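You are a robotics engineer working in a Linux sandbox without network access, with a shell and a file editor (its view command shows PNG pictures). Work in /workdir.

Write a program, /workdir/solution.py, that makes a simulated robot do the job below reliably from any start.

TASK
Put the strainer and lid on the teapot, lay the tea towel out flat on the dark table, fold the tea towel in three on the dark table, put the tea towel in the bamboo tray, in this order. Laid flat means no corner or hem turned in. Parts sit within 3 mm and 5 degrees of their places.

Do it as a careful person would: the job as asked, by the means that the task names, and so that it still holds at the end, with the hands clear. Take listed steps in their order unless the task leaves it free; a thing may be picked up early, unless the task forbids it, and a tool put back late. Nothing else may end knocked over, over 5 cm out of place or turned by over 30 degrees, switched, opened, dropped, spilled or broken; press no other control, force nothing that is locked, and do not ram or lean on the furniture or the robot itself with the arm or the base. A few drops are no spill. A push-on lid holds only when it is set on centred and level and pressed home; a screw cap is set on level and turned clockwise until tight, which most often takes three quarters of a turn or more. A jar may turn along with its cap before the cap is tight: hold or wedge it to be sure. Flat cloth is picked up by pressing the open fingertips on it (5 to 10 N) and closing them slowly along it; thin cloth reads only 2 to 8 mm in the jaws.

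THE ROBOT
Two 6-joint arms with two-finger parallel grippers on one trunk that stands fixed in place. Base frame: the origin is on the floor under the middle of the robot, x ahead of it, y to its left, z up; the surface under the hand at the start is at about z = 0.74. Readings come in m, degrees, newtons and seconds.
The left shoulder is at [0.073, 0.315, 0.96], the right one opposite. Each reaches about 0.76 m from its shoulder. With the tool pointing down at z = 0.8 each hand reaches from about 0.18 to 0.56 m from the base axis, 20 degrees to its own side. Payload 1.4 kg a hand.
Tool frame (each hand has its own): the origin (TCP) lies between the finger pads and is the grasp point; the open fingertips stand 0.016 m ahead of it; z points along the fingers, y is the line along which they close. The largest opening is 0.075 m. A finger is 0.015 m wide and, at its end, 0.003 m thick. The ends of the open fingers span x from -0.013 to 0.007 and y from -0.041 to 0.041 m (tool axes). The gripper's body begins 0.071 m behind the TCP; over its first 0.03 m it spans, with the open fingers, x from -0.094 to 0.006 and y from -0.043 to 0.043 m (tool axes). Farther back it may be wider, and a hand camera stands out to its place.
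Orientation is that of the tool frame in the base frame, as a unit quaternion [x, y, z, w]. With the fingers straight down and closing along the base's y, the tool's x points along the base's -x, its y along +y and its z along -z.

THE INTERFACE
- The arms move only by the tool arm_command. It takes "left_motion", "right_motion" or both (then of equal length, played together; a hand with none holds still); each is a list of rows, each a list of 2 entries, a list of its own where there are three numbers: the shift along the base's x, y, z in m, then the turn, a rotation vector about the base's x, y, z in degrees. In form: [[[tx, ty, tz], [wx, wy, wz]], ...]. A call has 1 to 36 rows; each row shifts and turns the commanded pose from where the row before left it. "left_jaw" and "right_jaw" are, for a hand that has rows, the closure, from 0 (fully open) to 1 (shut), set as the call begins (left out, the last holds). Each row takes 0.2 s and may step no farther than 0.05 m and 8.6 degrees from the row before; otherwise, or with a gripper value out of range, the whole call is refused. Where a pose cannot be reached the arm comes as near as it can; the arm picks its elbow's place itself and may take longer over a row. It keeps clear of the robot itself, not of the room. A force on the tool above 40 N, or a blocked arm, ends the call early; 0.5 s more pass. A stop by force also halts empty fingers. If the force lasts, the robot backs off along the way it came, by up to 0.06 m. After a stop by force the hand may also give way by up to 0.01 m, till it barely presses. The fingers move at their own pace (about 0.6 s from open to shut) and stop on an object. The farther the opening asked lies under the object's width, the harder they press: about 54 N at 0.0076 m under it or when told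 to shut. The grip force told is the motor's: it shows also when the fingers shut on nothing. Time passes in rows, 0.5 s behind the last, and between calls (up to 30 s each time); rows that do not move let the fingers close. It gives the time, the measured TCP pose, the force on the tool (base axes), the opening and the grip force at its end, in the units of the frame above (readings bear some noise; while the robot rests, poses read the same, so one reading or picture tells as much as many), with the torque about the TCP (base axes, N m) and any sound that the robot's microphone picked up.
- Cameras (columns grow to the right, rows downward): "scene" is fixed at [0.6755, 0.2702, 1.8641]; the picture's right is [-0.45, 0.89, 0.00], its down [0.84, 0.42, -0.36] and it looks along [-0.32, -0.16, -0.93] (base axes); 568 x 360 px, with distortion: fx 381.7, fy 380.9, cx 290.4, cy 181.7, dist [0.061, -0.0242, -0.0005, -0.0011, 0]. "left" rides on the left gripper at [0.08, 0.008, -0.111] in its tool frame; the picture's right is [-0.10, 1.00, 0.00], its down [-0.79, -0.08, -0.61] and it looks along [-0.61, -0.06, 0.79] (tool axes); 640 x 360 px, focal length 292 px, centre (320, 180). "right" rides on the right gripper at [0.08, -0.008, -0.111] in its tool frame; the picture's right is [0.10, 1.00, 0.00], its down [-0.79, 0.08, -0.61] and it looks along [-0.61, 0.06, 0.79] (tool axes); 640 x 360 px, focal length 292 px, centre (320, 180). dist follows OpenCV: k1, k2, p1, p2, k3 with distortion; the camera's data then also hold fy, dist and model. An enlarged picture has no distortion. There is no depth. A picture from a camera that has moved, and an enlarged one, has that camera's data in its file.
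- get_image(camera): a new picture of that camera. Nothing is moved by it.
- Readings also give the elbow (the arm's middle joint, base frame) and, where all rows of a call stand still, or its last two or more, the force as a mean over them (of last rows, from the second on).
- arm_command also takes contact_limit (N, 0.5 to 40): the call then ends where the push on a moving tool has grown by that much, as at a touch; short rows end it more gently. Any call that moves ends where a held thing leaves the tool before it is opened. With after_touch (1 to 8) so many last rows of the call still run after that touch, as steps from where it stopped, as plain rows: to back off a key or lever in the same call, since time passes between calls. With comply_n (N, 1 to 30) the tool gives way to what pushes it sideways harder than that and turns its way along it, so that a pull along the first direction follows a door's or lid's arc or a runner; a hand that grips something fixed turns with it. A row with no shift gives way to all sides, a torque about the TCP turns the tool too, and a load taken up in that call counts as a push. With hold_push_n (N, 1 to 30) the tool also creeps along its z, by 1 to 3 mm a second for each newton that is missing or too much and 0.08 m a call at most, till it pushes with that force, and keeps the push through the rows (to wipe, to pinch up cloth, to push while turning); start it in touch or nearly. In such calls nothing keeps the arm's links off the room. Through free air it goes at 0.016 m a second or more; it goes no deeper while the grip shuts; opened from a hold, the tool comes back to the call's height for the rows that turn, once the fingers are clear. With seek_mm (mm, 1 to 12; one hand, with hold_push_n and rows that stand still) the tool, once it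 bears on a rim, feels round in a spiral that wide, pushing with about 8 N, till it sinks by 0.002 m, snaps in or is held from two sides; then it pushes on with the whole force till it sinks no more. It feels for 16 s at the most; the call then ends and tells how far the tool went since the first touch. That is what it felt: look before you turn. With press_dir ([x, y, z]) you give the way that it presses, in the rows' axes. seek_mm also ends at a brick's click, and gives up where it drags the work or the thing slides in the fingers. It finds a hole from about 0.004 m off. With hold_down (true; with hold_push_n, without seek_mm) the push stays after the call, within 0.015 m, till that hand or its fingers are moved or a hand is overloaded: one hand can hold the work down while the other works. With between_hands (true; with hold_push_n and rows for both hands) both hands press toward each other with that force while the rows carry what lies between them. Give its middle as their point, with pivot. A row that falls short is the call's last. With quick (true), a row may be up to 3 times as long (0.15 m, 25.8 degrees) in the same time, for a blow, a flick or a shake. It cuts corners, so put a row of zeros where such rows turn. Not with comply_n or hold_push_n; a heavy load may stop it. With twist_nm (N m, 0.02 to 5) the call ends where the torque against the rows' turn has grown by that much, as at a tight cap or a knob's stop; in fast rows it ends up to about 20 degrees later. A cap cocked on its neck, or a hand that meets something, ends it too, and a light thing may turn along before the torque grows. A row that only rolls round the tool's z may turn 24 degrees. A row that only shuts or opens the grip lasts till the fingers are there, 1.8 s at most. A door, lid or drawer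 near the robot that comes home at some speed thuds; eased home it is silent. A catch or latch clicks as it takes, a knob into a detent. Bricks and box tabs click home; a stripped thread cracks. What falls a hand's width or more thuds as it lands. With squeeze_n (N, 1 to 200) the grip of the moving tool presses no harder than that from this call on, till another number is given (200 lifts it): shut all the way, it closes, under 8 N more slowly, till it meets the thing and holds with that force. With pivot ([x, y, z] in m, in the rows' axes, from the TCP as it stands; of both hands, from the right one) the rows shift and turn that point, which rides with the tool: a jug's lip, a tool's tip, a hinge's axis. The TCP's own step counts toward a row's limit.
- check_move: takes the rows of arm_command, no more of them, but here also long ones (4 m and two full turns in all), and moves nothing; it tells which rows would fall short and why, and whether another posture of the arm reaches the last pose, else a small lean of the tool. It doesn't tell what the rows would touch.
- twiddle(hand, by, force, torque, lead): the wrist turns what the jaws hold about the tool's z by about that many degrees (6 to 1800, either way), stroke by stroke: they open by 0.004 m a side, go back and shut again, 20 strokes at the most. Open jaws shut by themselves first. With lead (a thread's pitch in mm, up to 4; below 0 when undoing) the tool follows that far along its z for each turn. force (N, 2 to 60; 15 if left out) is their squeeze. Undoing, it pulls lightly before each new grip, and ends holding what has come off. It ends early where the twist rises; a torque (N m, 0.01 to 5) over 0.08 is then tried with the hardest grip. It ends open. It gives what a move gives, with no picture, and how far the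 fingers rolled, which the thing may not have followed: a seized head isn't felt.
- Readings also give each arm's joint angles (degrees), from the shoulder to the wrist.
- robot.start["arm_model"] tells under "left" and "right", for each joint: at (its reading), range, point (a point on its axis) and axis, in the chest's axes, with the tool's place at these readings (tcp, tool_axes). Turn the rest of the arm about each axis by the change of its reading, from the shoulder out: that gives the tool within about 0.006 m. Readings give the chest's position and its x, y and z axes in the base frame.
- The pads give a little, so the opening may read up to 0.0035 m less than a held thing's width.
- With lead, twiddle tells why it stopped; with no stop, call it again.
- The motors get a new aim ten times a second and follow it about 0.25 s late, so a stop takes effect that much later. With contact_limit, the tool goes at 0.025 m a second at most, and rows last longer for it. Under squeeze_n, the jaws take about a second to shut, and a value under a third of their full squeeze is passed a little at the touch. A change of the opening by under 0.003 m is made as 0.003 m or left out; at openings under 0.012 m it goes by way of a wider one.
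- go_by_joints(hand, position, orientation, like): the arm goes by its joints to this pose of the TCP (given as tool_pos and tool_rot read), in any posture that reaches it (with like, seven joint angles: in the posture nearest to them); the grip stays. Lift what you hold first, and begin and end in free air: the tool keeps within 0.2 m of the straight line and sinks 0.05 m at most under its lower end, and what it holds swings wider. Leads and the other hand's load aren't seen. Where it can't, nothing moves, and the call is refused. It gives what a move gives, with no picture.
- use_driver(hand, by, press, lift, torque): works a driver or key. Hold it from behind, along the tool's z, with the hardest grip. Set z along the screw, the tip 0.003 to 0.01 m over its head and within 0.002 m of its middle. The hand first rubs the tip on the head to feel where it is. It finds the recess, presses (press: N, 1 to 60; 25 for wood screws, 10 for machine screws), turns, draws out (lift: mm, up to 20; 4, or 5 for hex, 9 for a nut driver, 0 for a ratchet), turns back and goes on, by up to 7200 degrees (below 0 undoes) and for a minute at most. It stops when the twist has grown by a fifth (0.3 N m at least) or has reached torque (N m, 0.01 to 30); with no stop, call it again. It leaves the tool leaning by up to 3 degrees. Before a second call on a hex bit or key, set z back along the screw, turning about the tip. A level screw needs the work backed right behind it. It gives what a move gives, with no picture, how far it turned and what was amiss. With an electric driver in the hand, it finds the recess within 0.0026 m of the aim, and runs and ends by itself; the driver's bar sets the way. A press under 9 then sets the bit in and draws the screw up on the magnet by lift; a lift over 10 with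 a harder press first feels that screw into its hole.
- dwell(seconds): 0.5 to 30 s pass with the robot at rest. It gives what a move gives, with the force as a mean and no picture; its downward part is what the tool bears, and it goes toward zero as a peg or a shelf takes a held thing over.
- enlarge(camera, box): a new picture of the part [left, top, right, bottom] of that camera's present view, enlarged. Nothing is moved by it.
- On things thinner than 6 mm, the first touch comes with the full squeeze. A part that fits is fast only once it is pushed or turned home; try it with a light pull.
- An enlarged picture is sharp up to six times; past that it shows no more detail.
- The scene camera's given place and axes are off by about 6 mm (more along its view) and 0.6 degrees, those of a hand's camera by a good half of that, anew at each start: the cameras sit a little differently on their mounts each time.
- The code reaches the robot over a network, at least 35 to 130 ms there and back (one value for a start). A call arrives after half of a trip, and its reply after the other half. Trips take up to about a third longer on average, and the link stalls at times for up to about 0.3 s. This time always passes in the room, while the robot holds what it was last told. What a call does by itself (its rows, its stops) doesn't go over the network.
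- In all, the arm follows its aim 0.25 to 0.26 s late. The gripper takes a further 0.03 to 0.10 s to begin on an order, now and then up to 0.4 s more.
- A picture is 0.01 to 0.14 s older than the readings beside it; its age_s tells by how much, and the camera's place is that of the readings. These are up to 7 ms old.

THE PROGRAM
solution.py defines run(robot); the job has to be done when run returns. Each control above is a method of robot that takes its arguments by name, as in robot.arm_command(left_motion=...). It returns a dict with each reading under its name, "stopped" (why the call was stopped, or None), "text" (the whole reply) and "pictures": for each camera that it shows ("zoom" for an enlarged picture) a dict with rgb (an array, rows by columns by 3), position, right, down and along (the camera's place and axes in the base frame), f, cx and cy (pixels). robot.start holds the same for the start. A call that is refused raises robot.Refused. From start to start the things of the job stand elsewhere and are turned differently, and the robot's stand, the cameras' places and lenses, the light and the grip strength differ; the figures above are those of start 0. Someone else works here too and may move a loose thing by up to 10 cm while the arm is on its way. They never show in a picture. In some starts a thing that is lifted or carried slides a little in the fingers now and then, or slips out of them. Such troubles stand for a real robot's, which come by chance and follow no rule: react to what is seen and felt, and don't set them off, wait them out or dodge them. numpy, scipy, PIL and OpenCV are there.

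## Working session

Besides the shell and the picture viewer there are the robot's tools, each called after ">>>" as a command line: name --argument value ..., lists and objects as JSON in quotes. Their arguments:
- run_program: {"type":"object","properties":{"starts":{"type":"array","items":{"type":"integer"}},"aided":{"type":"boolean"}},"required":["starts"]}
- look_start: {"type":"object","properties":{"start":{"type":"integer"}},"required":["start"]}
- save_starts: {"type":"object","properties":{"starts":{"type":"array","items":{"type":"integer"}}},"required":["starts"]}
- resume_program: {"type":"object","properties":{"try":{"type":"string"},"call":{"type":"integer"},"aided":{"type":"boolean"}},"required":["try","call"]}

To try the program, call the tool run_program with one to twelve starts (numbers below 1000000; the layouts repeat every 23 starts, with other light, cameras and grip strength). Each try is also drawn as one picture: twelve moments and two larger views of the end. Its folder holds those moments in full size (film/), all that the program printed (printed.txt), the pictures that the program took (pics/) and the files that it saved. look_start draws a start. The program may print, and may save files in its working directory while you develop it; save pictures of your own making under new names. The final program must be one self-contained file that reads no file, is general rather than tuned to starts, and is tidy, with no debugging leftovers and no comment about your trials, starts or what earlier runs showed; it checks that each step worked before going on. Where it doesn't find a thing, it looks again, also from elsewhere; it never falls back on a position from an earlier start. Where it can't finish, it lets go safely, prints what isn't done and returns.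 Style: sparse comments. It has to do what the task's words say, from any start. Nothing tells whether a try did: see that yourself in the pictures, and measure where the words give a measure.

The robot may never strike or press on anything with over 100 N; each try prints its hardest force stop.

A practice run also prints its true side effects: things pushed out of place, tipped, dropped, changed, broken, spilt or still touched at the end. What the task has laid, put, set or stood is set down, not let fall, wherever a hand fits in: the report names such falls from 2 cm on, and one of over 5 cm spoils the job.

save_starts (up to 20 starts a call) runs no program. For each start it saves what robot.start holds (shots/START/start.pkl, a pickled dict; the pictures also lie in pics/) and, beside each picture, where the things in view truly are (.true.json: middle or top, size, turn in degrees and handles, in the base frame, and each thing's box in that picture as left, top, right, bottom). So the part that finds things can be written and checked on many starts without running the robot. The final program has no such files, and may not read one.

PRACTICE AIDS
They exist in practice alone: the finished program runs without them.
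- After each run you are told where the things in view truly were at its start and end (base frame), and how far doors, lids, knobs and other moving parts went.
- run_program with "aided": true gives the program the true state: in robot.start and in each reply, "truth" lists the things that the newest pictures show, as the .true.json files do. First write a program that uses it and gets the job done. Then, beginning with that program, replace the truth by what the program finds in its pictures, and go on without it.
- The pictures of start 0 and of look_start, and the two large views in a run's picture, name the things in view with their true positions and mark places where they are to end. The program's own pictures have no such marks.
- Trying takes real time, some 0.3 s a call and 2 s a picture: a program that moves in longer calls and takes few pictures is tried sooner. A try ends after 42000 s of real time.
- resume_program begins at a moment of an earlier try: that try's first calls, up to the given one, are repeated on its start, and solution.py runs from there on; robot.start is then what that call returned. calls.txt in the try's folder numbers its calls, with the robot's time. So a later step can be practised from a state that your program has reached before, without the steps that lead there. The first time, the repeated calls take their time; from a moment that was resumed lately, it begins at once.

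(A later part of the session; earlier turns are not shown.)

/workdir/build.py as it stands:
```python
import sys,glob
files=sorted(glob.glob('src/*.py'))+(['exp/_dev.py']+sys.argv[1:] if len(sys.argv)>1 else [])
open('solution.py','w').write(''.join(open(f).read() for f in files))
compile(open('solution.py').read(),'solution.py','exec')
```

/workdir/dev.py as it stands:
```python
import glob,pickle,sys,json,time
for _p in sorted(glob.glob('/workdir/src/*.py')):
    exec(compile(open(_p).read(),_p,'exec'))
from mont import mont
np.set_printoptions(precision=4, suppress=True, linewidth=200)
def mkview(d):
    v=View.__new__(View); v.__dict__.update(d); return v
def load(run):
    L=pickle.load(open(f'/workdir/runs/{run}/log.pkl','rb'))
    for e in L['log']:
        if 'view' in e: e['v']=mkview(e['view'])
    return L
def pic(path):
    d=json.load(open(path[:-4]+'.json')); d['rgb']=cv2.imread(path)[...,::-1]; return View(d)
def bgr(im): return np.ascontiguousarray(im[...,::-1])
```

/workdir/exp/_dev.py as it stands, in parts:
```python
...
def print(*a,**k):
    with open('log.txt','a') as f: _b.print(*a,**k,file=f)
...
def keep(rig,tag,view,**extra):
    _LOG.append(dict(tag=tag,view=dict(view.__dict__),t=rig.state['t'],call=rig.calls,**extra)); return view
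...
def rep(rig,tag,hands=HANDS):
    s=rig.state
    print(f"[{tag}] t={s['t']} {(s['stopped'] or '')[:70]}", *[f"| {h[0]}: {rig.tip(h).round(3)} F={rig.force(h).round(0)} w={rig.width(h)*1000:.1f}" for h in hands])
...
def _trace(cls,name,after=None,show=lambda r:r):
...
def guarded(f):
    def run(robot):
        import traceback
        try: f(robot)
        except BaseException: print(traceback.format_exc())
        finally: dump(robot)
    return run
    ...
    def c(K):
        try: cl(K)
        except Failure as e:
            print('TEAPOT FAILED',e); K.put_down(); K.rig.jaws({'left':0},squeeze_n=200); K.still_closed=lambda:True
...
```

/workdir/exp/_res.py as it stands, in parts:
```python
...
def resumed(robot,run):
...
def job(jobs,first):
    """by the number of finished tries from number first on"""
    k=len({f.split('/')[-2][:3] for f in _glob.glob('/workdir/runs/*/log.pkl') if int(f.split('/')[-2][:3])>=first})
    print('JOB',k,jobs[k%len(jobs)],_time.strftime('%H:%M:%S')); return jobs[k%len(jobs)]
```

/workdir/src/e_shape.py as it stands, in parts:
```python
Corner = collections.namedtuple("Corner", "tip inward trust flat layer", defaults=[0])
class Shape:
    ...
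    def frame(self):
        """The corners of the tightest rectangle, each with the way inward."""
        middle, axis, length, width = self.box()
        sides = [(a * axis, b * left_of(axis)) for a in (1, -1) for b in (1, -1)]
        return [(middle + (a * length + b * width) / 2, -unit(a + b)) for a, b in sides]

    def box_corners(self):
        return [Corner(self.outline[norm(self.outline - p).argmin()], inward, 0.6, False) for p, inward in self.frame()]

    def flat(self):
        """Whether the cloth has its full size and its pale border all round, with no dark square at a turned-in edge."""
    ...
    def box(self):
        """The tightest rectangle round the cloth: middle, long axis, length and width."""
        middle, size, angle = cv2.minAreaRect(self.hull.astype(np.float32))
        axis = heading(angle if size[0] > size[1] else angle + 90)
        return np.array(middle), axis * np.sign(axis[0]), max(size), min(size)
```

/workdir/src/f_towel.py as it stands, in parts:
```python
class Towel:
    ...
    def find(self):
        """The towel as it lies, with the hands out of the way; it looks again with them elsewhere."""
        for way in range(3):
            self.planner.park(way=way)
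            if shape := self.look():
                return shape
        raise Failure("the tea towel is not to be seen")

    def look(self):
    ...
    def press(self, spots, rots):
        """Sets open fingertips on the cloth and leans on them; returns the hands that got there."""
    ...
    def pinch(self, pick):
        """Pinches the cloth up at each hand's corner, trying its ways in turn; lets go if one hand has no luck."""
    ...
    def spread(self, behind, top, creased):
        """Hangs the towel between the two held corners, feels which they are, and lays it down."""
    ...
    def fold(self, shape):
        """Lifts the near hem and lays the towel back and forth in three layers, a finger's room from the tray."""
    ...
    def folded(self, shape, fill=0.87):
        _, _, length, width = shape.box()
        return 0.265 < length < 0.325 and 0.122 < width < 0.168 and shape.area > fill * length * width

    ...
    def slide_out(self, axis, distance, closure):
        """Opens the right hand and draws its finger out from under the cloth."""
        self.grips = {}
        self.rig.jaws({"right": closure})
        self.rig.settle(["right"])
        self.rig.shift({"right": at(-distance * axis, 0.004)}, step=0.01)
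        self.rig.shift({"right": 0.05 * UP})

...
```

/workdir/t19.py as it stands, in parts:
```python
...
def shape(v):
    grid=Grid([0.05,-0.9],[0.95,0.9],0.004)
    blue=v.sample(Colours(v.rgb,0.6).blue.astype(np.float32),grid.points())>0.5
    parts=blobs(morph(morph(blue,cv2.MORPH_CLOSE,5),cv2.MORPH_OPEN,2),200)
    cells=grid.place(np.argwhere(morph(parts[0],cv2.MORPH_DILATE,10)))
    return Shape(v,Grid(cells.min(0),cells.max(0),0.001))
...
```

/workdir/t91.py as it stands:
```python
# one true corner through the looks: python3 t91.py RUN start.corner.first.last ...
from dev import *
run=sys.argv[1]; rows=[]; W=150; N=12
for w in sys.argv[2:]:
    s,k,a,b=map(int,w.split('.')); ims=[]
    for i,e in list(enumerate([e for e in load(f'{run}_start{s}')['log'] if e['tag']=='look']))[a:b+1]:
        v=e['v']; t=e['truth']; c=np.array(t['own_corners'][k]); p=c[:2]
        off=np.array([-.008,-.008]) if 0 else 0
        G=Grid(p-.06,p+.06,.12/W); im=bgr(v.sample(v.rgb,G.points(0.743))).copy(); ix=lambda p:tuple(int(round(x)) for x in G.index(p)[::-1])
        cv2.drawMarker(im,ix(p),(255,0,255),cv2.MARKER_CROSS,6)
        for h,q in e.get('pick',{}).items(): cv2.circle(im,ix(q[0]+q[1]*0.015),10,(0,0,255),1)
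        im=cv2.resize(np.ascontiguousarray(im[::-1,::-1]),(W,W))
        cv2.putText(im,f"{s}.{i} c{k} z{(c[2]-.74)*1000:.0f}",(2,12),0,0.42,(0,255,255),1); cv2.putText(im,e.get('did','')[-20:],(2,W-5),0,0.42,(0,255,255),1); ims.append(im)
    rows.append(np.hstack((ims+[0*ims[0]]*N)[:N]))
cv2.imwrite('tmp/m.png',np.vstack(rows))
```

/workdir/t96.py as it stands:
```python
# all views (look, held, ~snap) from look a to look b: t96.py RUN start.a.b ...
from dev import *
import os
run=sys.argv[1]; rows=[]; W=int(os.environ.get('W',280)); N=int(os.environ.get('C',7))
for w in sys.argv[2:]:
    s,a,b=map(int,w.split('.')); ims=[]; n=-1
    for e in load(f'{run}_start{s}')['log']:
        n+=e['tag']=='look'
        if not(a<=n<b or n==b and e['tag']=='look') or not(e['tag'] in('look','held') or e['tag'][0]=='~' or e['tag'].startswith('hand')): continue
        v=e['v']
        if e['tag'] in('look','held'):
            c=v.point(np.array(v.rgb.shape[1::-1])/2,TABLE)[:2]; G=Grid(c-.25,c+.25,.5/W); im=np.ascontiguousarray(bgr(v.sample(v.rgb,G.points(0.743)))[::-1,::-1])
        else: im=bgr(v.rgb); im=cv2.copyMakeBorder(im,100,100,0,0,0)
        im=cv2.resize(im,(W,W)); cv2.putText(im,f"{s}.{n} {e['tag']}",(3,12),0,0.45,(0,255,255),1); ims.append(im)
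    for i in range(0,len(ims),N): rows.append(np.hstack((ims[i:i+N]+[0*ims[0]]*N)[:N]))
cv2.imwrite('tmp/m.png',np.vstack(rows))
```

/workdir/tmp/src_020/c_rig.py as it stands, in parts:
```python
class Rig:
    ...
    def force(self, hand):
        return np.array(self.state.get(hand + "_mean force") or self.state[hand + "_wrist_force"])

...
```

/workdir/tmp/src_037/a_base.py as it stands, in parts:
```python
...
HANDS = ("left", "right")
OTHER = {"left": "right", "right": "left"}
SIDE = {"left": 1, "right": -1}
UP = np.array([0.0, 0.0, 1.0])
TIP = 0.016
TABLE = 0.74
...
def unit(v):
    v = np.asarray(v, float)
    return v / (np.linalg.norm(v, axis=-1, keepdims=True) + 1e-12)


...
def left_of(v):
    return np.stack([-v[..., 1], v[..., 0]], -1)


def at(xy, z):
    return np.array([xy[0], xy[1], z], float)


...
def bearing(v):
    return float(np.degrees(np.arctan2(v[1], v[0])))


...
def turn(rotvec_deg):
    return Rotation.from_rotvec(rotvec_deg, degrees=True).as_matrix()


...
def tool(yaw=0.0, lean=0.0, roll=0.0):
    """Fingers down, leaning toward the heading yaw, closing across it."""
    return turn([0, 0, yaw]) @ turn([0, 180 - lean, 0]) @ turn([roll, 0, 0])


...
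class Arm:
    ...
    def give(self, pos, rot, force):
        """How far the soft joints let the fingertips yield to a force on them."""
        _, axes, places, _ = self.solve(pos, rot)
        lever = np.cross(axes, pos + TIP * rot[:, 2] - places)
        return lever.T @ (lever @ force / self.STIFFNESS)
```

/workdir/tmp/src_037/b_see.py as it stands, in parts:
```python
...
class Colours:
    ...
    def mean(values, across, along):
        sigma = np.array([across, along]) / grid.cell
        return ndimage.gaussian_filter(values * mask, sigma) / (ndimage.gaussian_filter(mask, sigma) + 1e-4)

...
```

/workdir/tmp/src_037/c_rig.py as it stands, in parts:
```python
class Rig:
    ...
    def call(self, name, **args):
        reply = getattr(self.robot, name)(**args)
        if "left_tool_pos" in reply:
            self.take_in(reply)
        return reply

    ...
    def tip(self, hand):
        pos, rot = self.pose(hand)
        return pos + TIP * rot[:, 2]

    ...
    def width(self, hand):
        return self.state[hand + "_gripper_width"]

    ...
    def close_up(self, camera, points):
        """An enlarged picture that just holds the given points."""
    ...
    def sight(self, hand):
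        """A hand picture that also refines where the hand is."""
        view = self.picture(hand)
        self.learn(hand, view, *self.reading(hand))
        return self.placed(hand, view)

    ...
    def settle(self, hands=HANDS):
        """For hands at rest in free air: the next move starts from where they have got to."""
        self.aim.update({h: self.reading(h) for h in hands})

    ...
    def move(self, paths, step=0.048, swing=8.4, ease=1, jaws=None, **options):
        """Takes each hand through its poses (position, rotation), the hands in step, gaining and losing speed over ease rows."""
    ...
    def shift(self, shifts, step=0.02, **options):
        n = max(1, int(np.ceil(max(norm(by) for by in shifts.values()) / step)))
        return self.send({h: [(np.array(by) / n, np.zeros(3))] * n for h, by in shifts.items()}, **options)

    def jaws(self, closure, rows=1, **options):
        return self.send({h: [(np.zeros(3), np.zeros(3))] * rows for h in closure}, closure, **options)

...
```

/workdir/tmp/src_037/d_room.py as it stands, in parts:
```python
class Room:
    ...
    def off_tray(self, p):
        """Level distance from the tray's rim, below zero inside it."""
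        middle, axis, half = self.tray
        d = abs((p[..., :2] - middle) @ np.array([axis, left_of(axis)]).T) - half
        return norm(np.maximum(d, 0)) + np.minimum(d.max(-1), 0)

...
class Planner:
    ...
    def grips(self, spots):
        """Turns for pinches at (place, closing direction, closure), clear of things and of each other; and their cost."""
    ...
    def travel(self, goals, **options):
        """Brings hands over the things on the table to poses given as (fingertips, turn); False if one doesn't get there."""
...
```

>>> resume_program --try "runs/032_start326" --call 165 --aided true

```text
start 326: the program ran to its end; ended at 502 s after 139 calls; force stops 1, the hardest at 40 N; side effects: none; picture: runs/039_start326/film.png
truly, at the start (base frame, m): teapot middle [0.627, 0.152, 0.778], turned -147.0 degrees; tea strainer middle [0.264, 0.209, 0.77], turned -7.0 degrees; teapot lid middle [0.258, 0.448, 0.757], turned 89.0 degrees; tea towel middle [0.482, -0.056, 0.765], its own corners [[0.423, 0.041, 0.741], [0.407, -0.034, 0.741], [0.576, -0.152, 0.741], [0.44, -0.115, 0.756]], 18% lying open; dark table top [0.485, 0.0, 0.74], turned -90.0 degrees; towel tray top [0.41, -0.36, 0.746], turned -90.0 degrees; bamboo tray middle [0.41, -0.36, 0.751], turned -90.0 degrees
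truly, at the end (base frame, m): teapot middle [0.627, 0.152, 0.778], turned -147.0 degrees; tea strainer middle [0.627, 0.152, 0.796], turned 78.0 degrees; teapot lid middle [0.627, 0.152, 0.836], turned -51.0 degrees; tea towel middle [0.436, -0.063, 0.744], its own corners [[0.52, 0.078, 0.745], [0.498, -0.213, 0.758], [0.362, -0.195, 0.743], [0.382, 0.088, 0.75]], 36% lying open; dark table top [0.485, 0.0, 0.74], turned -90.0 degrees; bamboo tray middle [0.414, -0.366, 0.751], turned -91.0 degrees
```

>>> resume_program --try "runs/032_start334" --call 200 --aided true

```text
start 334: the program ran to its end; ended at 597 s after 130 calls; force stops 1, the hardest at 52 N; side effects: none; picture: runs/040_start334/film.png
truly, at the start (base frame, m): teapot middle [0.49, 0.407, 0.778], turned 12.0 degrees; tea strainer middle [0.342, 0.326, 0.77], turned -11.0 degrees; teapot lid middle [0.372, 0.233, 0.757], turned -165.0 degrees; tea towel middle [0.615, 0.039, 0.761], its own corners [[0.574, 0.143, 0.741], [0.556, 0.051, 0.741], [0.708, -0.053, 0.743], [0.584, -0.029, 0.764]], 19% lying open; dark table top [0.585, 0.05, 0.74], turned -90.0 degrees; towel tray top [0.51, -0.31, 0.746], turned -90.0 degrees; bamboo tray middle [0.51, -0.31, 0.751], turned -90.0 degrees
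truly, at the end (base frame, m): teapot middle [0.49, 0.407, 0.778], turned 12.0 degrees; tea strainer middle [0.491, 0.407, 0.796], turned 3.0 degrees; teapot lid middle [0.491, 0.407, 0.836], turned -110.0 degrees; tea towel middle [0.377, -0.174, 0.753], its own corners [[0.539, -0.082, 0.744], [0.29, 0.055, 0.741], [0.513, -0.247, 0.753], [0.342, -0.404, 0.764]], 55% lying open; dark table top [0.585, 0.05, 0.74], turned -90.0 degrees; towel tray top [0.51, -0.31, 0.746], turned -90.0 degrees; bamboo tray middle [0.51, -0.31, 0.751], turned -90.0 degrees
```

```bash
cd /workdir; ls runs | tail -4; for r in 039_start326 040_start334; do echo == $r; grep -v "^    truth" runs/$r/log.txt | cut -c1-150; grep -h STOP runs/$r/moves.txt | cut -c1-330; done; W=260 C=7 python3 sheet.py 039 326; cp tmp/m.png tmp/a.png;  W=260 C=7 python3 sheet.py 040 334; python3 -c "
import cv2,numpy as np; cv2.imwrite('tmp/m.png',np.vstack([cv2.imread('tmp/a.png'),cv2.imread('tmp/m.png')]))"
```

```text
036_start326
037_start326
039_start326
040_start334
== 039_start326
JOB 0 032_start326 15:32:36
LOOK 0 t=262 real=469 call=8 area=0.118 box=[0.416 0.299] flat=False ready
   choose -> {'l': (array([0.36, 0.05]), 0.6, False), 'r': (array([ 0.31, -0.22]), 1.0, True)} t 262.2
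    SHUT l z=0.740 F=12 lean=12 open=38 w=2.5 (15, 90, 0.5, False)
    SHUT r z=0.737 F=11 lean=11 open=38 w=2.2 (15, 90, 0.5, True)
   stretch -> 0.235 t 284.1
   turn_over -> None t 292.5
LOOK 1 t=297 real=534 call=25 area=0.052 box=[0.311 0.21 ] flat=False 
   choose -> {'l': (array([0.36, 0.04]), 0.67, False), 'r': (array([ 0.43, -0.22]), 0.84, True)} t 297.0
    SHUT l z=0.739 F=11 lean=12 open=37 w=2.3 (15, 90, 0.5, False)
    SHUT r z=0.738 F=12 lean=12 open=37 w=2.6 (15, 90, 0.5, True)
   stretch -> 0.27 t 319.2
   lay_end -> None t 329.7
LOOK 2 t=334 real=606 call=43 area=0.031 box=[0.314 0.137] flat=False 
   choose -> {'l': (array([0.28, 0.2 ]), 0.75, False)} t 333.7
    SHUT l z=0.738 F=12 lean=0 open=37 w=2.3 (15, 90, 0.5, False)
   lay -> None t 355.6
   trail_out -> None t 355.6
LOOK 3 t=360 real=648 call=57 area=0.047 box=[0.411 0.181] flat=False 
   choose -> {'l': (array([0.35, 0.45]), 0.75, False), 'r': (array([0.4 , 0.05]), 0.1, False)} t 360.1
    SHUT l z=0.738 F=11 lean=1 open=37 w=1.8 (15, 90, 0.5, False)
    SHUT r z=0.738 F=7 lean=3 open=37 w=4.2 (15, 90, 0.5, False)
   stretch -> 0.435 t 378.9
   lay -> None t 388.6
   lay_peaks -> None t 388.6
LOOK 4 t=392 real=704 call=75 area=0.063 box=[0.422 0.251] flat=False 
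   choose -> {'l': (array([ 0.24, -0.01]), 0.71, False), 'r': (array([ 0.5 , -0.14]), 0.84, True)} t 392.5
    SHUT l z=0.743 F=16 lean=42 open=38 w=2.3 (15, 90, 0.5, False)
    SHUT r z=0.737 F=9 lean=1 open=38 w=0.0 (15, 90, 0.5, True)
    SHUT r z=0.737 F=7 lean=1 open=38 w=2.0 (17, 65, 0.5, True)
   stretch -> 0.237 t 421.1
   lay_flat -> None t 431.1
LOOK 5 t=442 real=795 call=99 area=0.119 box=[0.421 0.294] flat=True ready
    SHUT l z=0.739 F=12 lean=12 open=37 w=2.3 (15, 90, 0.5, True)
    SHUT r z=0.738 F=13 lean=11 open=37 w=2.2 (15, 90, 0.5, True)
LOOK 5h t=459 real=823 call=108 area=0.108 box=[0.367 0.364] flat=False 
   fold -> None t 465.6
LOOK 6 t=470 real=843 call=114 area=0.043 box=[0.305 0.15 ] flat=False 
    SHUT r z=0.760 F=1 lean=41 open=60 w=2.0 (15, 90, 0.5, True)
[pinched] t=480.4  | r: [ 0.43  -0.176  0.761] F=[ 1. -0.  0.] w=2.0
   scoop -> False t 484.4
   stow -> None t 484.4
LOOK 7 t=487 real=860 call=128 area=0.043 box=[0.305 0.149] flat=False 
    SHUT r z=0.761 F=2 lean=44 open=60 w=2.3 (15, 90, 0.5, True)
[pinched] t=497.9  | r: [ 0.418 -0.146  0.756] F=[-0. -1.  2.] w=2.3
   scoop -> False t 501.9
   stow -> None t 501.9
Traceback (most recent call last):
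  File "solution.py", line 2150, in run
    try: f(robot)
         ~^^^^^^^
  File "solution.py", line 2192, in test
    T.finish(235)
    ~~~~~~~~^^^^^
  File "solution.py", line 2003, in finish
    raise Failure("the tea towel has taken too long")
<run_path>.Failure: the tea towel has taken too long

119 t=479 n=10 | r tip=[ 0.43  -0.178  0.76 ] lag=[-5. 32. -6.] z=[ 0.   0.6 -0.8] F=[ 1. -0.  1.] w=60.2/0 STOP stopped in row 8 (right hand): the force on the tool passed its limit at 40 N (the readings are from after the stop); the commanded pose is now the measured one
== 040_start334
JOB 1 032_start334 15:48:59
LOOK 0 t=357 real=550 call=21 area=0.120 box=[0.426 0.299] flat=False ready
   choose -> {'l': (array([0.36, 0.16]), 0.8, False), 'r': (array([ 0.32, -0.09]), 0.8, False)} t 356.6
    SHUT l z=0.743 F=21 lean=23 open=38 w=3.4 (15, 90, 0.5, False)
    SHUT r z=0.744 F=18 lean=11 open=38 w=3.8 (15, 90, 0.5, False)
   stretch -> 0.233 t 378.8
   turn_over -> None t 388.1
LOOK 1 t=392 real=619 call=38 area=0.060 box=[0.278 0.238] flat=False 
   choose -> {'r': (array([ 0.39, -0.13]), 0.21, False)} t 392.4
    SHUT r z=0.741 F=12 lean=1 open=37 w=1.6 (15, 90, 0.5, False)
   lay -> None t 415.9
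   trail_out -> None t 415.9
LOOK 2 t=421 real=672 call=52 area=0.076 box=[0.407 0.275] flat=False 
   choose -> {'l': (array([ 0.44, -0.02]), 0.8, False), 'r': (array([ 0.45, -0.48]), 0.8, False)} t 420.6
    SHUT l z=0.745 F=12 lean=13 open=37 w=5.4 (15, 90, 0.5, False)
    SHUT r z=0.739 F=11 lean=2 open=38 w=2.6 (15, 90, 0.5, False)
   stretch -> 0.447 t 444.3
   lay -> None t 455.4
   lay_peaks -> None t 455.4
LOOK 3 t=460 real=766 call=69 area=0.067 box=[0.452 0.238] flat=False 
   choose -> {'l': (array([0.3 , 0.03]), 0.86, False), 'r': (array([ 0.54, -0.1 ]), 0.95, True)} t 460.5
    SHUT l z=0.743 F=18 lean=23 open=38 w=3.5 (15, 90, 0.5, False)
    SHUT r z=0.741 F=11 lean=12 open=37 w=2.2 (15, 90, 0.5, True)
   stretch -> 0.249 t 483.7
   lay_flat -> None t 494.3
LOOK 4 t=502 real=846 call=86 area=0.104 box=[0.421 0.276] flat=False 
   choose -> {'l': (array([ 0.33, -0.08]), 1.0, True)} t 501.8
    SHUT l z=0.742 F=11 lean=2 open=37 w=0.0 (15, 90, 0.5, True)
    SHUT l z=0.742 F=8 lean=2 open=38 w=2.1 (17, 65, 0.5, True)
   lay -> None t 532.1
   trail_out -> None t 532.1
LOOK 5 t=538 real=903 call=104 area=0.067 box=[0.462 0.215] flat=False 
   choose -> {'l': (array([0.6, 0.3]), 0.95, False), 'r': (array([ 0.57, -0.16]), 0.95, False)} t 537.5
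    SHUT l z=0.749 F=12 lean=33 open=37 w=0.0 (15, 90, 0.5, False)
    SHUT r z=0.742 F=9 lean=15 open=38 w=1.9 (15, 90, 0.5, False)
    SHUT l z=0.748 F=12 lean=32 open=45 w=0.0 (27, 90, 0.4, False)
    SHUT l z=0.747 F=12 lean=25 open=38 w=0.0 (12, 0, 0.5, False)
    SHUT l z=0.747 F=13 lean=23 open=52 w=2.6 (20, 60, 0.3, False)
   stretch -> 0.447 t 586.8
   lay -> None t 596.9
   lay_peaks -> None t 596.9
Traceback (most recent call last):
  File "solution.py", line 2150, in run
    try: f(robot)
         ~^^^^^^^
  File "solution.py", line 2192, in test
    T.finish(235)
    ~~~~~~~~^^^^^
  File "solution.py", line 2003, in finish
    raise Failure("the tea towel has taken too long")
<run_path>.Failure: the tea towel has taken too long

111 t=557 n=2 | l tip=[0.605 0.286 0.755] lag=[1. 0. 7.] z=[ 0.2  0.5 -0.8] F=[-0. -0. -0.] w=0.0/43 STOP stopped in row 2 (left hand): the held thing left the tool; the commanded pose is now the measured one
```

View /workdir/tmp/m.png

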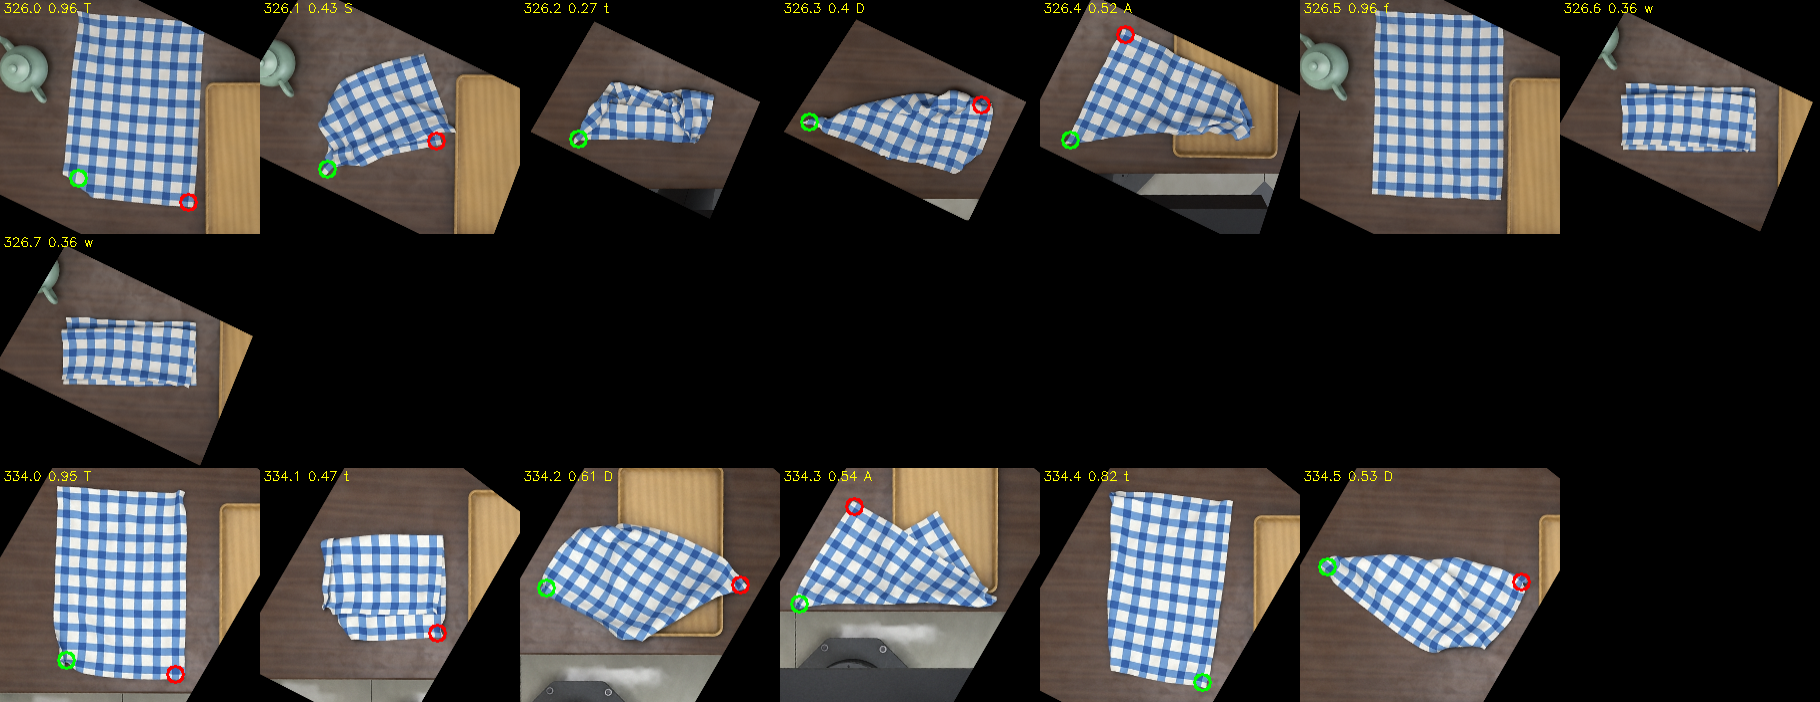

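```bash
cd /workdir; grep -A1 "^LOOK [0-5] " runs/039_start326/log.txt runs/040_start334/log.txt | grep truth | cut -c14-150; python3 t91.py 039 326.0.0.6 326.1.0.6 326.2.0.6 326.3.0.6; cp tmp/m.png tmp/a.png; python3 t91.py 040 334.3.0.6 334.1.0.6; cp tmp/m.png tmp/b.png; W=257 python3 t96.py 039 326.5.8;  python3 -c "
import cv2,numpy as np; a,b,c=[cv2.imread(f'tmp/{n}.png') for n in 'abm']; c=cv2.resize(c,(1800,c.shape[0])); cv2.imwrite('tmp/m.png',np.vstack([np.hstack([a[:300,:900],a[300:,:900]]),b,c]))"; sed -n '/^11[5-9] /,/^136 /p' runs/039_start326/moves.txt | cut -c1-140
```

```text
t326/log.txt-    truth [[0.754, 0.041, 0.747], [0.729, -0.248, 0.742], [0.316, -0.218, 0.745], [0.401, 0.032, 0.741]] open 0.96 top 0.753
t326/log.txt-    truth [[0.377, 0.038, 0.759], [0.444, -0.221, 0.748], [0.472, -0.252, 0.764], [0.399, 0.017, 0.744]] open 0.43 top 0.776
t326/log.txt-    truth [[0.287, 0.198, 0.749], [0.293, -0.074, 0.754], [0.308, -0.073, 0.746], [0.42, 0.057, 0.76]] open 0.27 top 0.781
t326/log.txt-    truth [[0.361, 0.454, 0.752], [0.332, 0.262, 0.743], [0.4, 0.029, 0.751], [0.277, 0.116, 0.741]] open 0.4 top 0.791
t326/log.txt-    truth [[0.255, -0.005, 0.748], [0.509, -0.137, 0.751], [0.291, -0.431, 0.747], [0.405, -0.351, 0.747]] open 0.52 top 0.7
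t326/log.txt-    truth [[0.751, 0.047, 0.75], [0.735, -0.242, 0.755], [0.328, -0.233, 0.745], [0.341, 0.055, 0.741]] open 0.96 top 0.755
t334/log.txt-    truth [[0.739, 0.165, 0.741], [0.725, -0.118, 0.745], [0.316, -0.115, 0.746], [0.349, 0.145, 0.763]] open 0.95 top 0.763
t334/log.txt-    truth [[0.431, 0.036, 0.744], [0.379, -0.141, 0.757], [0.426, -0.126, 0.744], [0.44, 0.121, 0.762]] open 0.47 top 0.764
t334/log.txt-    truth [[0.433, -0.209, 0.747], [0.437, -0.483, 0.741], [0.492, -0.192, 0.741], [0.441, -0.038, 0.741]] open 0.61 top 0.7
t334/log.txt-    truth [[0.506, -0.293, 0.747], [0.316, -0.423, 0.762], [0.528, -0.106, 0.741], [0.313, 0.012, 0.741]] open 0.54 top 0.78
t334/log.txt-    truth [[0.384, 0.052, 0.742], [0.322, -0.089, 0.741], [0.734, -0.148, 0.741], [0.742, 0.1, 0.741]] open 0.82 top 0.76
t334/log.txt-    truth [[0.52, 0.086, 0.741], [0.582, 0.288, 0.741], [0.474, -0.025, 0.745], [0.56, -0.171, 0.741]] open 0.53 top 0.772
115 t=474 n=12 | r tip=[ 0.426 -0.194  0.853] lag=[-1.  2. -2.] z=[ 0.   0.7 -0.8] F=[ 8. -2. -0.] w=60.3/0 
117 t=476 n=2 | r tip=[ 0.426 -0.192  0.788] lag=[-0.  0. -1.] z=[ 0.   0.6 -0.8] F=[ 0. -0.  1.] w=60.3/0 
118 t=477 n=5 | r tip=[ 0.425 -0.192  0.759] lag=[-0. -1. -6.] z=[ 0.   0.7 -0.8] F=[ 2. -1.  4.] w=60.1/0 
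119 t=479 n=10 | r tip=[ 0.43  -0.178  0.76 ] lag=[-5. 32. -6.] z=[ 0.   0.6 -0.8] F=[ 1. -0.  1.] w=60.2/0 STOP stopped in row 8 (right han
120 t=480 n=2 | r tip=[ 0.43  -0.176  0.761] lag=[ 0. -1. -1.] z=[ 0.   0.7 -0.8] F=[ 1. -0.  0.] w=2.0/57 
123 t=482 n=1 | r tip=[ 0.431 -0.176  0.761] lag=[-0. -1. -2.] z=[ 0.   0.7 -0.8] F=[-0. -0.  0.] w=59.7/0 
124 t=483 n=5 | r tip=[ 0.428 -0.212  0.767] lag=[ 1. -5. -0.] z=[ 0.   0.7 -0.7] F=[-2.  2. -0.] w=59.5/0 
125 t=484 n=3 | r tip=[ 0.426 -0.214  0.812] lag=[ 3. -2.  4.] z=[ 0.   0.7 -0.7] F=[ 1.  1. -2.] w=59.7/0 
126 t=487 n=11 | r tip=[ 0.185 -0.536  0.968] lag=[ 0. -3.  2.] z=[-0. -0. -1.] F=[-4.  8. -5.] w=59.7/0 
129 t=491 n=12 | r tip=[ 0.415 -0.195  0.852] lag=[ 0.  3. -1.] z=[ 0.   0.7 -0.7] F=[-1. -0.  2.] w=59.7/0 
131 t=492 n=2 | r tip=[ 0.417 -0.192  0.788] lag=[-1.  0. -1.] z=[ 0.   0.7 -0.7] F=[-5.  0.  2.] w=59.7/0 
132 t=494 n=5 | r tip=[ 0.417 -0.192  0.759] lag=[-2. -1. -6.] z=[ 0.   0.7 -0.7] F=[-0. -2.  5.] w=59.5/0 
133 t=497 n=10 | r tip=[ 0.425 -0.153  0.761] lag=[-8.  8. -7.] z=[ 0.   0.7 -0.7] F=[ 6. -5.  2.] w=59.7/0 
134 t=498 n=2 | r tip=[ 0.418 -0.146  0.756] lag=[ 7. -7.  5.] z=[ 0.   0.7 -0.7] F=[-0. -1.  2.] w=2.3/58 
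137 t=499 n=1 | r tip=[ 0.418 -0.141  0.764] lag=[  7. -12.  -2.] z=[ 0.   0.7 -0.7] F=[-0. -0.  2.] w=59.9/0 
138 t=501 n=5 | r tip=[ 0.414 -0.182  0.764] lag=[2. 0. 5.] z=[ 0.   0.7 -0.7] F=[-2.  1.  1.] w=60.1/0 
139 t=502 n=3 | r tip=[ 0.412 -0.183  0.808] lag=[ 4.  2. 11.] z=[ 0.   0.7 -0.7] F=[ 1. -1. -2.] w=60.1/0 
```

View /workdir/tmp/m.png

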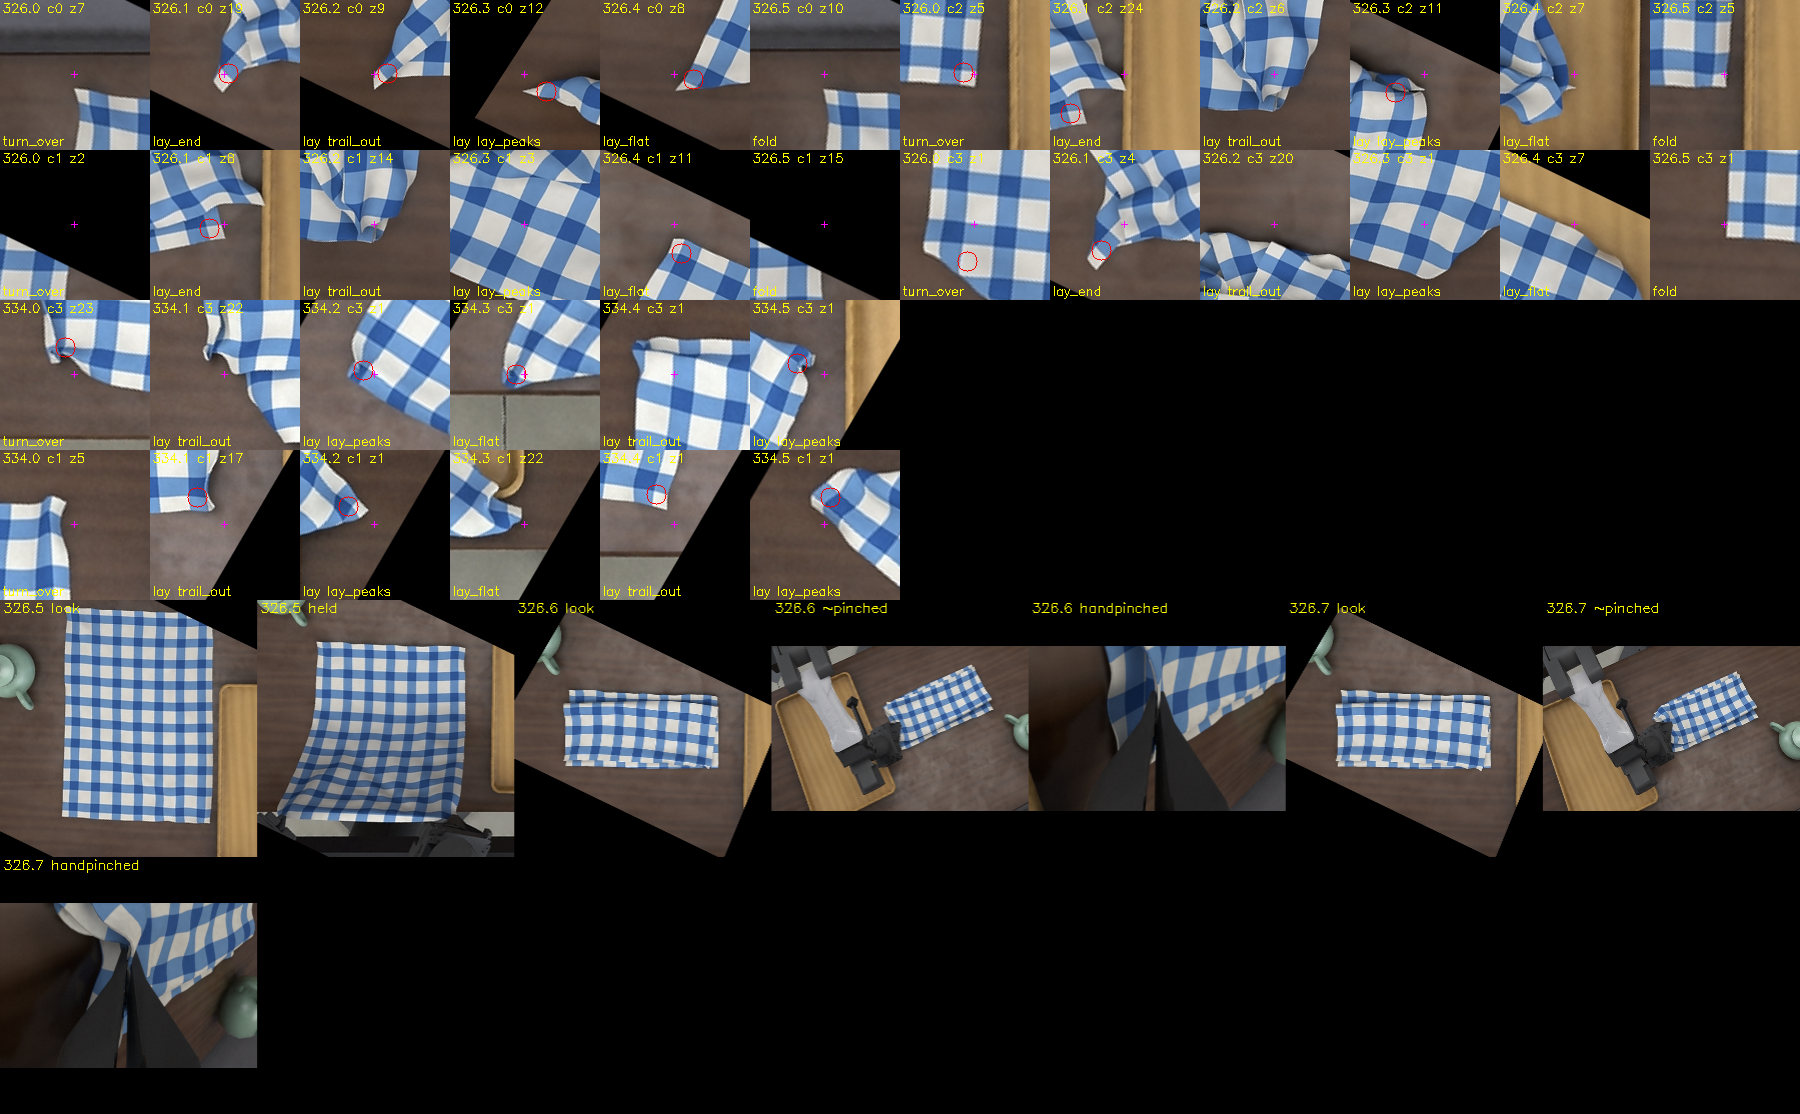

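```bash
cd /workdir; cat exp/e22.py
```

```text
RUN='032_start326'
JOBS=[[('in',0,.008),('out',0,1),('ear',),('out',0,0)],
      [('in',5,.004),('in',5,.012),('out',3,0),('ear',),('out',3,1)]]
def rub(T,hand,way,force,anchor=None):
    rig=T.rig; line=unit(way[-1]-way[0])
    spots={hand:(way[0],line,.9)}
    if anchor is not None: spots[OTHER[hand]]=(anchor,left_of(line),.5)
    rots,cost=T.planner.grips(spots); print('rub',hand,np.round(way,3).tolist(),'cost',round(cost,1),{h:r[:,2].round(2) for h,r in rots.items()})
    T.corners={h:Corner(s[0],line,1,False) for h,s in spots.items()}
    T.planner.travel({h:(at(s[0],T.HOVER),rots[h]) for h,s in spots.items()},jaws={h:s[2] for h,s in spots.items()})
    for h in spots: rig.sight(h)
    for h in list(spots)[::-1]: T.press({h:spots[h]},rots,force if h==hand else 6)
    rep(rig,'down',[hand]); keep(rig,'hand',rig.look(hand,[160,90,480,270]))
    for a,b in zip(way,way[1:]): rig.shift({hand:at(b-a,0)},step=.006); rep(rig,'rubbed',[hand])
    keep(rig,'hand',rig.look(hand,[160,90,480,270]))
    rig.settle(spots); rig.shift({h:.05*UP for h in spots},step=.025)
def test(robot):
    J=job(JOBS,33); rig,room,planner,T=resumed(robot,RUN); rig.jaws({'left':0},squeeze_n=200); h='left'
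    shape=T.find(); m,ax,l,w=shape.box()
    def corner(h): return m-l/2*ax+SIDE[h]*w/2*left_of(ax)+.005*unit(ax-SIDE[h]*left_of(ax)),unit(ax-SIDE[h]*left_of(ax))
    tip,inward=corner(h)
    for step in J:
        near=shape.about(tip,.12); depth=((near-tip)@inward)[abs((near-tip)@left_of(inward))<.004].min(initial=.1); print('STEP',step,'depth',round(depth,3))
        if step[0]=='in':
            if depth<.012: continue
            rub(T,h,[tip+(depth+step[2])*inward,tip+(3*depth+step[2]+.012)*inward],step[1])
        elif step[0]=='out':
            rub(T,h,[tip+(2*max(depth,.02)+.02)*inward,tip-.015*inward],step[1],tip+.27*inward if step[2] else None)
        else:
            h='right'; m,ax,l,w=shape.box(); tip,inward=corner(h)
            if T.pinch({h:Corner(tip,inward,1,True)}):
                T.sweep({h:tip},inward,[(.03,.035),(.06,.03),(.075,.008)],T.grips,step=.015); T.release()
        shape=T.find()
run=guarded(test)
```

```bash
cd /workdir; cat > exp/_scoop.py <<'E'

SCOOPS=[(45,45,1,1),(45,45,3,3),(25,45,2,2),(58,58,2,2),(33,33,3,1),(15,35,2,2)]
def try_scoop(T,end,axis,k):
    rig,hand=T.rig,'right'; t0,t1,f0,f1=SCOOPS[k]
    level,gap=tool(bearing(axis)-90),T.room.off_tray(end)
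    back,tilt=np.interp(gap,[0.015,0.03],[0.007,0.014]),min(t0,np.interp(gap,[0.02,0.052,.07],[20,45,58]))
    def pose(along,z,tilt,force=0):
        rot=turn(at(-tilt*left_of(axis),0))@level
        pos=at(end+along*axis,TABLE+z)+rot@[0,0.033*np.sign(rot[2,1]),-TIP]
        return pos-rig.arms[hand].give(pos,rot,force*UP),rot
    pos,rot=pose(-back,0.09,tilt)
    if not T.planner.travel({hand:(pos+TIP*rot[:,2],rot)},jaws={hand:0.2}): print('SCOOP',k,'unreachable'); return
    rig.sight(hand); rig.move({hand:[pose(-back,0.026,tilt)]},step=0.04); rig.settle([hand])
    rig.move({hand:[pose(-back,0,tilt),pose(-back,-0.006,tilt,f0)]},step=0.008); F0=rig.force(hand)[2]; p0=rig.tip(hand)
    mid=t0 if t0<=tilt else max(tilt,32)
    r=rig.move({hand:[pose(0.005,-0.006,mid,f0),pose(0.035,-0.006,t1,f0)]},step=0.005,swing=3,hold_push_n=f1,press_dir=[0,0,-1])
    rig.settle([hand]); F1=rig.force(hand)[2]; p1=rig.tip(hand); rig.jaws({hand:1},rows=2)
    print('SCOOP',k,'w=%.1f'%(rig.width(hand)*1000),'gap %.0f tilt %.0f F %.0f %.0f went %.0f'%(gap*1000,tilt,F0,F1,(p1-p0)[:2]@axis*1000),'STOP' if r else '')
    keep(rig,'handscoop',rig.look(hand,[160,90,480,270]),k=k,w=rig.width(hand))
    T.slide_out(axis,0.035+back/2,0.2)
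def scoop_tests(T,ks):
    for k in ks:
        shape=T.find()
        if not T.folded(shape): return
        middle,axis,length,_=shape.box(); axis=axis*np.sign(axis[1]); try_scoop(T,middle-axis*length/2,axis,k)
E
cat > exp/e25.py <<'E'
JOBS=['032_start326','032_start334']
for _n in ('lay_end','lay_peaks','scoop','turn_over'): _trace(Towel,_n)
def air(T,tag):
    rig=T.rig; p=np.mean([rig.tip(h) for h in T.grips],0)
    pts=np.array([[p[0]+a,p[1]+b,z] for a in(-.05,.05) for b in(-.17,.17) for z in(TABLE,TABLE+.1)])
    keep(rig,'hand',rig.close_up('scene',pts))
def rub(T,hand,a,b,anchor):
    rig=T.rig; line=unit(b-a); o=OTHER[hand]
    spots={hand:(a,line,.9),o:(anchor,left_of(line),.5)}
    rots,cost=T.planner.grips(spots); print('rub',hand,a.round(3),b.round(3),'cost',round(cost,1))
    T.corners={h:Corner(s[0],line,1,False) for h,s in spots.items()}
    T.planner.travel({h:(at(s[0],T.HOVER),rots[h]) for h,s in spots.items()},jaws={h:s[2] for h,s in spots.items()})
    for h in spots: rig.sight(h)
    T.press({o:spots[o]},rots)
    rig.move({hand:[(at(a,TABLE+.022)-TIP*rots[hand][:,2],rots[hand])]},jaws={hand:.9}); rig.settle([hand])
    rig.move({hand:[(at(a,TABLE-.008)-TIP*rots[hand][:,2],rots[hand])]},step=.008); rep(rig,'down',[hand])
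    rig.shift({hand:at(b-a,0)},step=.006); rep(rig,'rubbed',[hand])
    rig.settle(spots); rig.shift({h:.05*UP for h in spots},step=.025)
def relay(T,shape):
    pick={h:min(shape.box_corners(),key=lambda c:c.tip[0]-SIDE[h]*c.tip[1]) for h in HANDS}
    if not T.pinch(pick): return
    T.spread(False,0,False); shape=T.find()
    pick={h:min(shape.corners,key=lambda c:-c.tip[0]-SIDE[h]*c.tip[1]) for h in HANDS}
    if not T.pinch(pick): return
    hang=T.hang
    def slow(*a):
        span=hang(*a); air(T,'hung')
        for s in (15,30,30): T.rig.call('dwell',seconds=s); air(T,'later')
        return span
    T.hang=slow; T.spread(True,0,False); T.hang=hang
def test(robot):
    J=job(JOBS,41); rig,room,planner,T=resumed(robot,J); rig.jaws({'left':0},squeeze_n=200)
    shape=T.find()
    if J.endswith('334'):
        p,inward=min(shape.frame(),key=lambda c:c[0][0]-c[0][1]); ax=shape.box()[1]
        rub(T,'left',p+.075*inward,p,p+.27*inward); shape=T.find()
        if not shape.flat():
            p,inward=min(shape.frame(),key=lambda c:c[0][0]-c[0][1]); q=p+.015*ax
            rub(T,'left',q-.08*left_of(ax),q,q-.255*left_of(ax)); shape=T.find()
    if not shape.flat(): relay(T,shape); shape=T.find()
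    if shape.area>.11: T.fold(shape); scoop_tests(T,[1,2,3,4,5,0]*2)
run=guarded(test)
E
python3 build.py exp/_res.py exp/_scoop.py exp/e25.py; sed -i "s/\[5:8\]$/[5:8]+[e['v'] for e in L['log'] if e['tag']=='look'][13:14]*3/" t92.py; timeout 500 python3 t92.py 0 2>&1 | grep -v "^    truth" | cut -c1-150 | tail -22; sed -i "s/\[5:8\]+/[5:8][:1]*3+/" t92.py;  timeout 500 python3 t92.py 1 2>&1 | grep -v "^    truth" | cut -c1-150 | head -12
```

```text
   fold -> None t 76.80000000000003
    SHUT r z=0.749 F=0 lean=45 open=60 w=8.0 (15, 90, 0.5, True)
SCOOP 1 w=8.0 gap 42 tilt 37 F 0 0 went 46 
    SHUT r z=0.752 F=0 lean=45 open=60 w=8.0 (15, 90, 0.5, True)
SCOOP 2 w=8.0 gap 42 tilt 25 F 0 0 went 42 
Traceback (most recent call last):
  File "solution.py", line 2150, in run
    try: f(robot)
         ~^^^^^^^
  File "solution.py", line 2253, in test
    if shape.area>.11: T.fold(shape); scoop_tests(T,[1,2,3,4,5,0]*2)
                                      ~~~~~~~~~~~^^^^^^^^^^^^^^^^^^^
  File "solution.py", line 2210, in scoop_tests
    shape=T.find()
  File "solution.py", line 1494, in find
    if shape := self.look():
                ~~~~~~~~~^^
  File "/workdir/t92.py", line 26, in <lambda>
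    g['Towel'].look=lambda T:g['Shape'](vs.pop(0),Grid([.15,-.65],[.85,.35],.001))
                                        ~~~~~~^^^
IndexError: pop from empty list

rub left [0.378 0.021] [0.33  0.078] cost 1.0
   !! right 15 [ 0.493 -0.136  0.872] [-0.15  0.11 -0.98] margin -7.2
   !! right 3 [ 0.493 -0.136  0.775] [-0.15  0.11 -0.98] margin 3.3
[down] t=13.399999999999999  | l: [0.378 0.02  0.732] F=[-0.  0.  0.] w=8.0
[rubbed] t=16.599999999999998  | l: [0.33  0.078 0.731] F=[-0.  0.  0.] w=8.0
rub left [ 0.338 -0.003] [0.345 0.077] cost 2.5
   !! left 22 [ 0.329 -0.01   0.876] [-0.42 -0.09 -0.9 ] margin 0.3
[down] t=31.800000000000008  | l: [ 0.338 -0.003  0.732] F=[-0.  0.  0.] w=8.0
[rubbed] t=35.20000000000001  | l: [0.345 0.077 0.732] F=[-0.  0.  0.] w=8.0
    SHUT l z=0.719 F=0 lean=10 open=38 w=8.0 (15, 90, 0.5, False)
    SHUT r z=0.727 F=0 lean=10 open=38 w=8.0 (15, 90, 0.5, False)
   stretch -> 0.443 t 57.00000000000005
```

>>> resume_program --try "runs/032_start326" --call 165 --aided true

```text
start 326: the program ran to its end; ended at 444 s after 67 calls; force stops 0; side effects: none; picture: runs/041_start326/film.png
truly, at the start (base frame, m): teapot middle [0.627, 0.152, 0.778], turned -147.0 degrees; tea strainer middle [0.264, 0.209, 0.77], turned -7.0 degrees; teapot lid middle [0.258, 0.448, 0.757], turned 89.0 degrees; tea towel middle [0.482, -0.056, 0.765], its own corners [[0.423, 0.041, 0.741], [0.407, -0.034, 0.741], [0.576, -0.152, 0.741], [0.44, -0.115, 0.756]], 18% lying open; dark table top [0.485, 0.0, 0.74], turned -90.0 degrees; towel tray top [0.41, -0.36, 0.746], turned -90.0 degrees; bamboo tray middle [0.41, -0.36, 0.751], turned -90.0 degrees
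truly, at the end (base frame, m): teapot middle [0.627, 0.152, 0.778], turned -147.0 degrees; tea strainer middle [0.627, 0.152, 0.796], turned 78.0 degrees; teapot lid middle [0.627, 0.152, 0.836], turned -51.0 degrees; tea towel middle [0.405, 0.003, 0.745], its own corners [[0.452, 0.154, 0.745], [0.478, -0.137, 0.741], [0.358, -0.159, 0.76], [0.368, 0.123, 0.745]], 33% lying open; dark table top [0.485, 0.0, 0.74], turned -90.0 degrees; towel tray top [0.41, -0.36, 0.746], turned -90.0 degrees; bamboo tray middle [0.41, -0.36, 0.751], turned -90.0 degrees
```

>>> resume_program --try "runs/032_start334" --call 200 --aided true

```text
start 334: the program ran to its end; ended at 587 s after 101 calls; force stops 0; side effects: none; picture: runs/042_start334/film.png
truly, at the start (base frame, m): teapot middle [0.49, 0.407, 0.778], turned 12.0 degrees; tea strainer middle [0.342, 0.326, 0.77], turned -11.0 degrees; teapot lid middle [0.372, 0.233, 0.757], turned -165.0 degrees; tea towel middle [0.615, 0.039, 0.761], its own corners [[0.574, 0.143, 0.741], [0.556, 0.051, 0.741], [0.708, -0.053, 0.743], [0.584, -0.029, 0.764]], 19% lying open; dark table top [0.585, 0.05, 0.74], turned -90.0 degrees; towel tray top [0.51, -0.31, 0.746], turned -90.0 degrees; bamboo tray middle [0.51, -0.31, 0.751], turned -90.0 degrees
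truly, at the end (base frame, m): teapot middle [0.49, 0.407, 0.778], turned 12.0 degrees; tea strainer middle [0.491, 0.407, 0.796], turned 3.0 degrees; teapot lid middle [0.491, 0.407, 0.836], turned -110.0 degrees; tea towel middle [0.464, 0.02, 0.747], its own corners [[0.535, 0.157, 0.741], [0.519, -0.12, 0.741], [0.406, -0.109, 0.762], [0.409, 0.134, 0.764]], 31% lying open; dark table top [0.585, 0.05, 0.74], turned -90.0 degrees; towel tray top [0.51, -0.31, 0.746], turned -90.0 degrees
```

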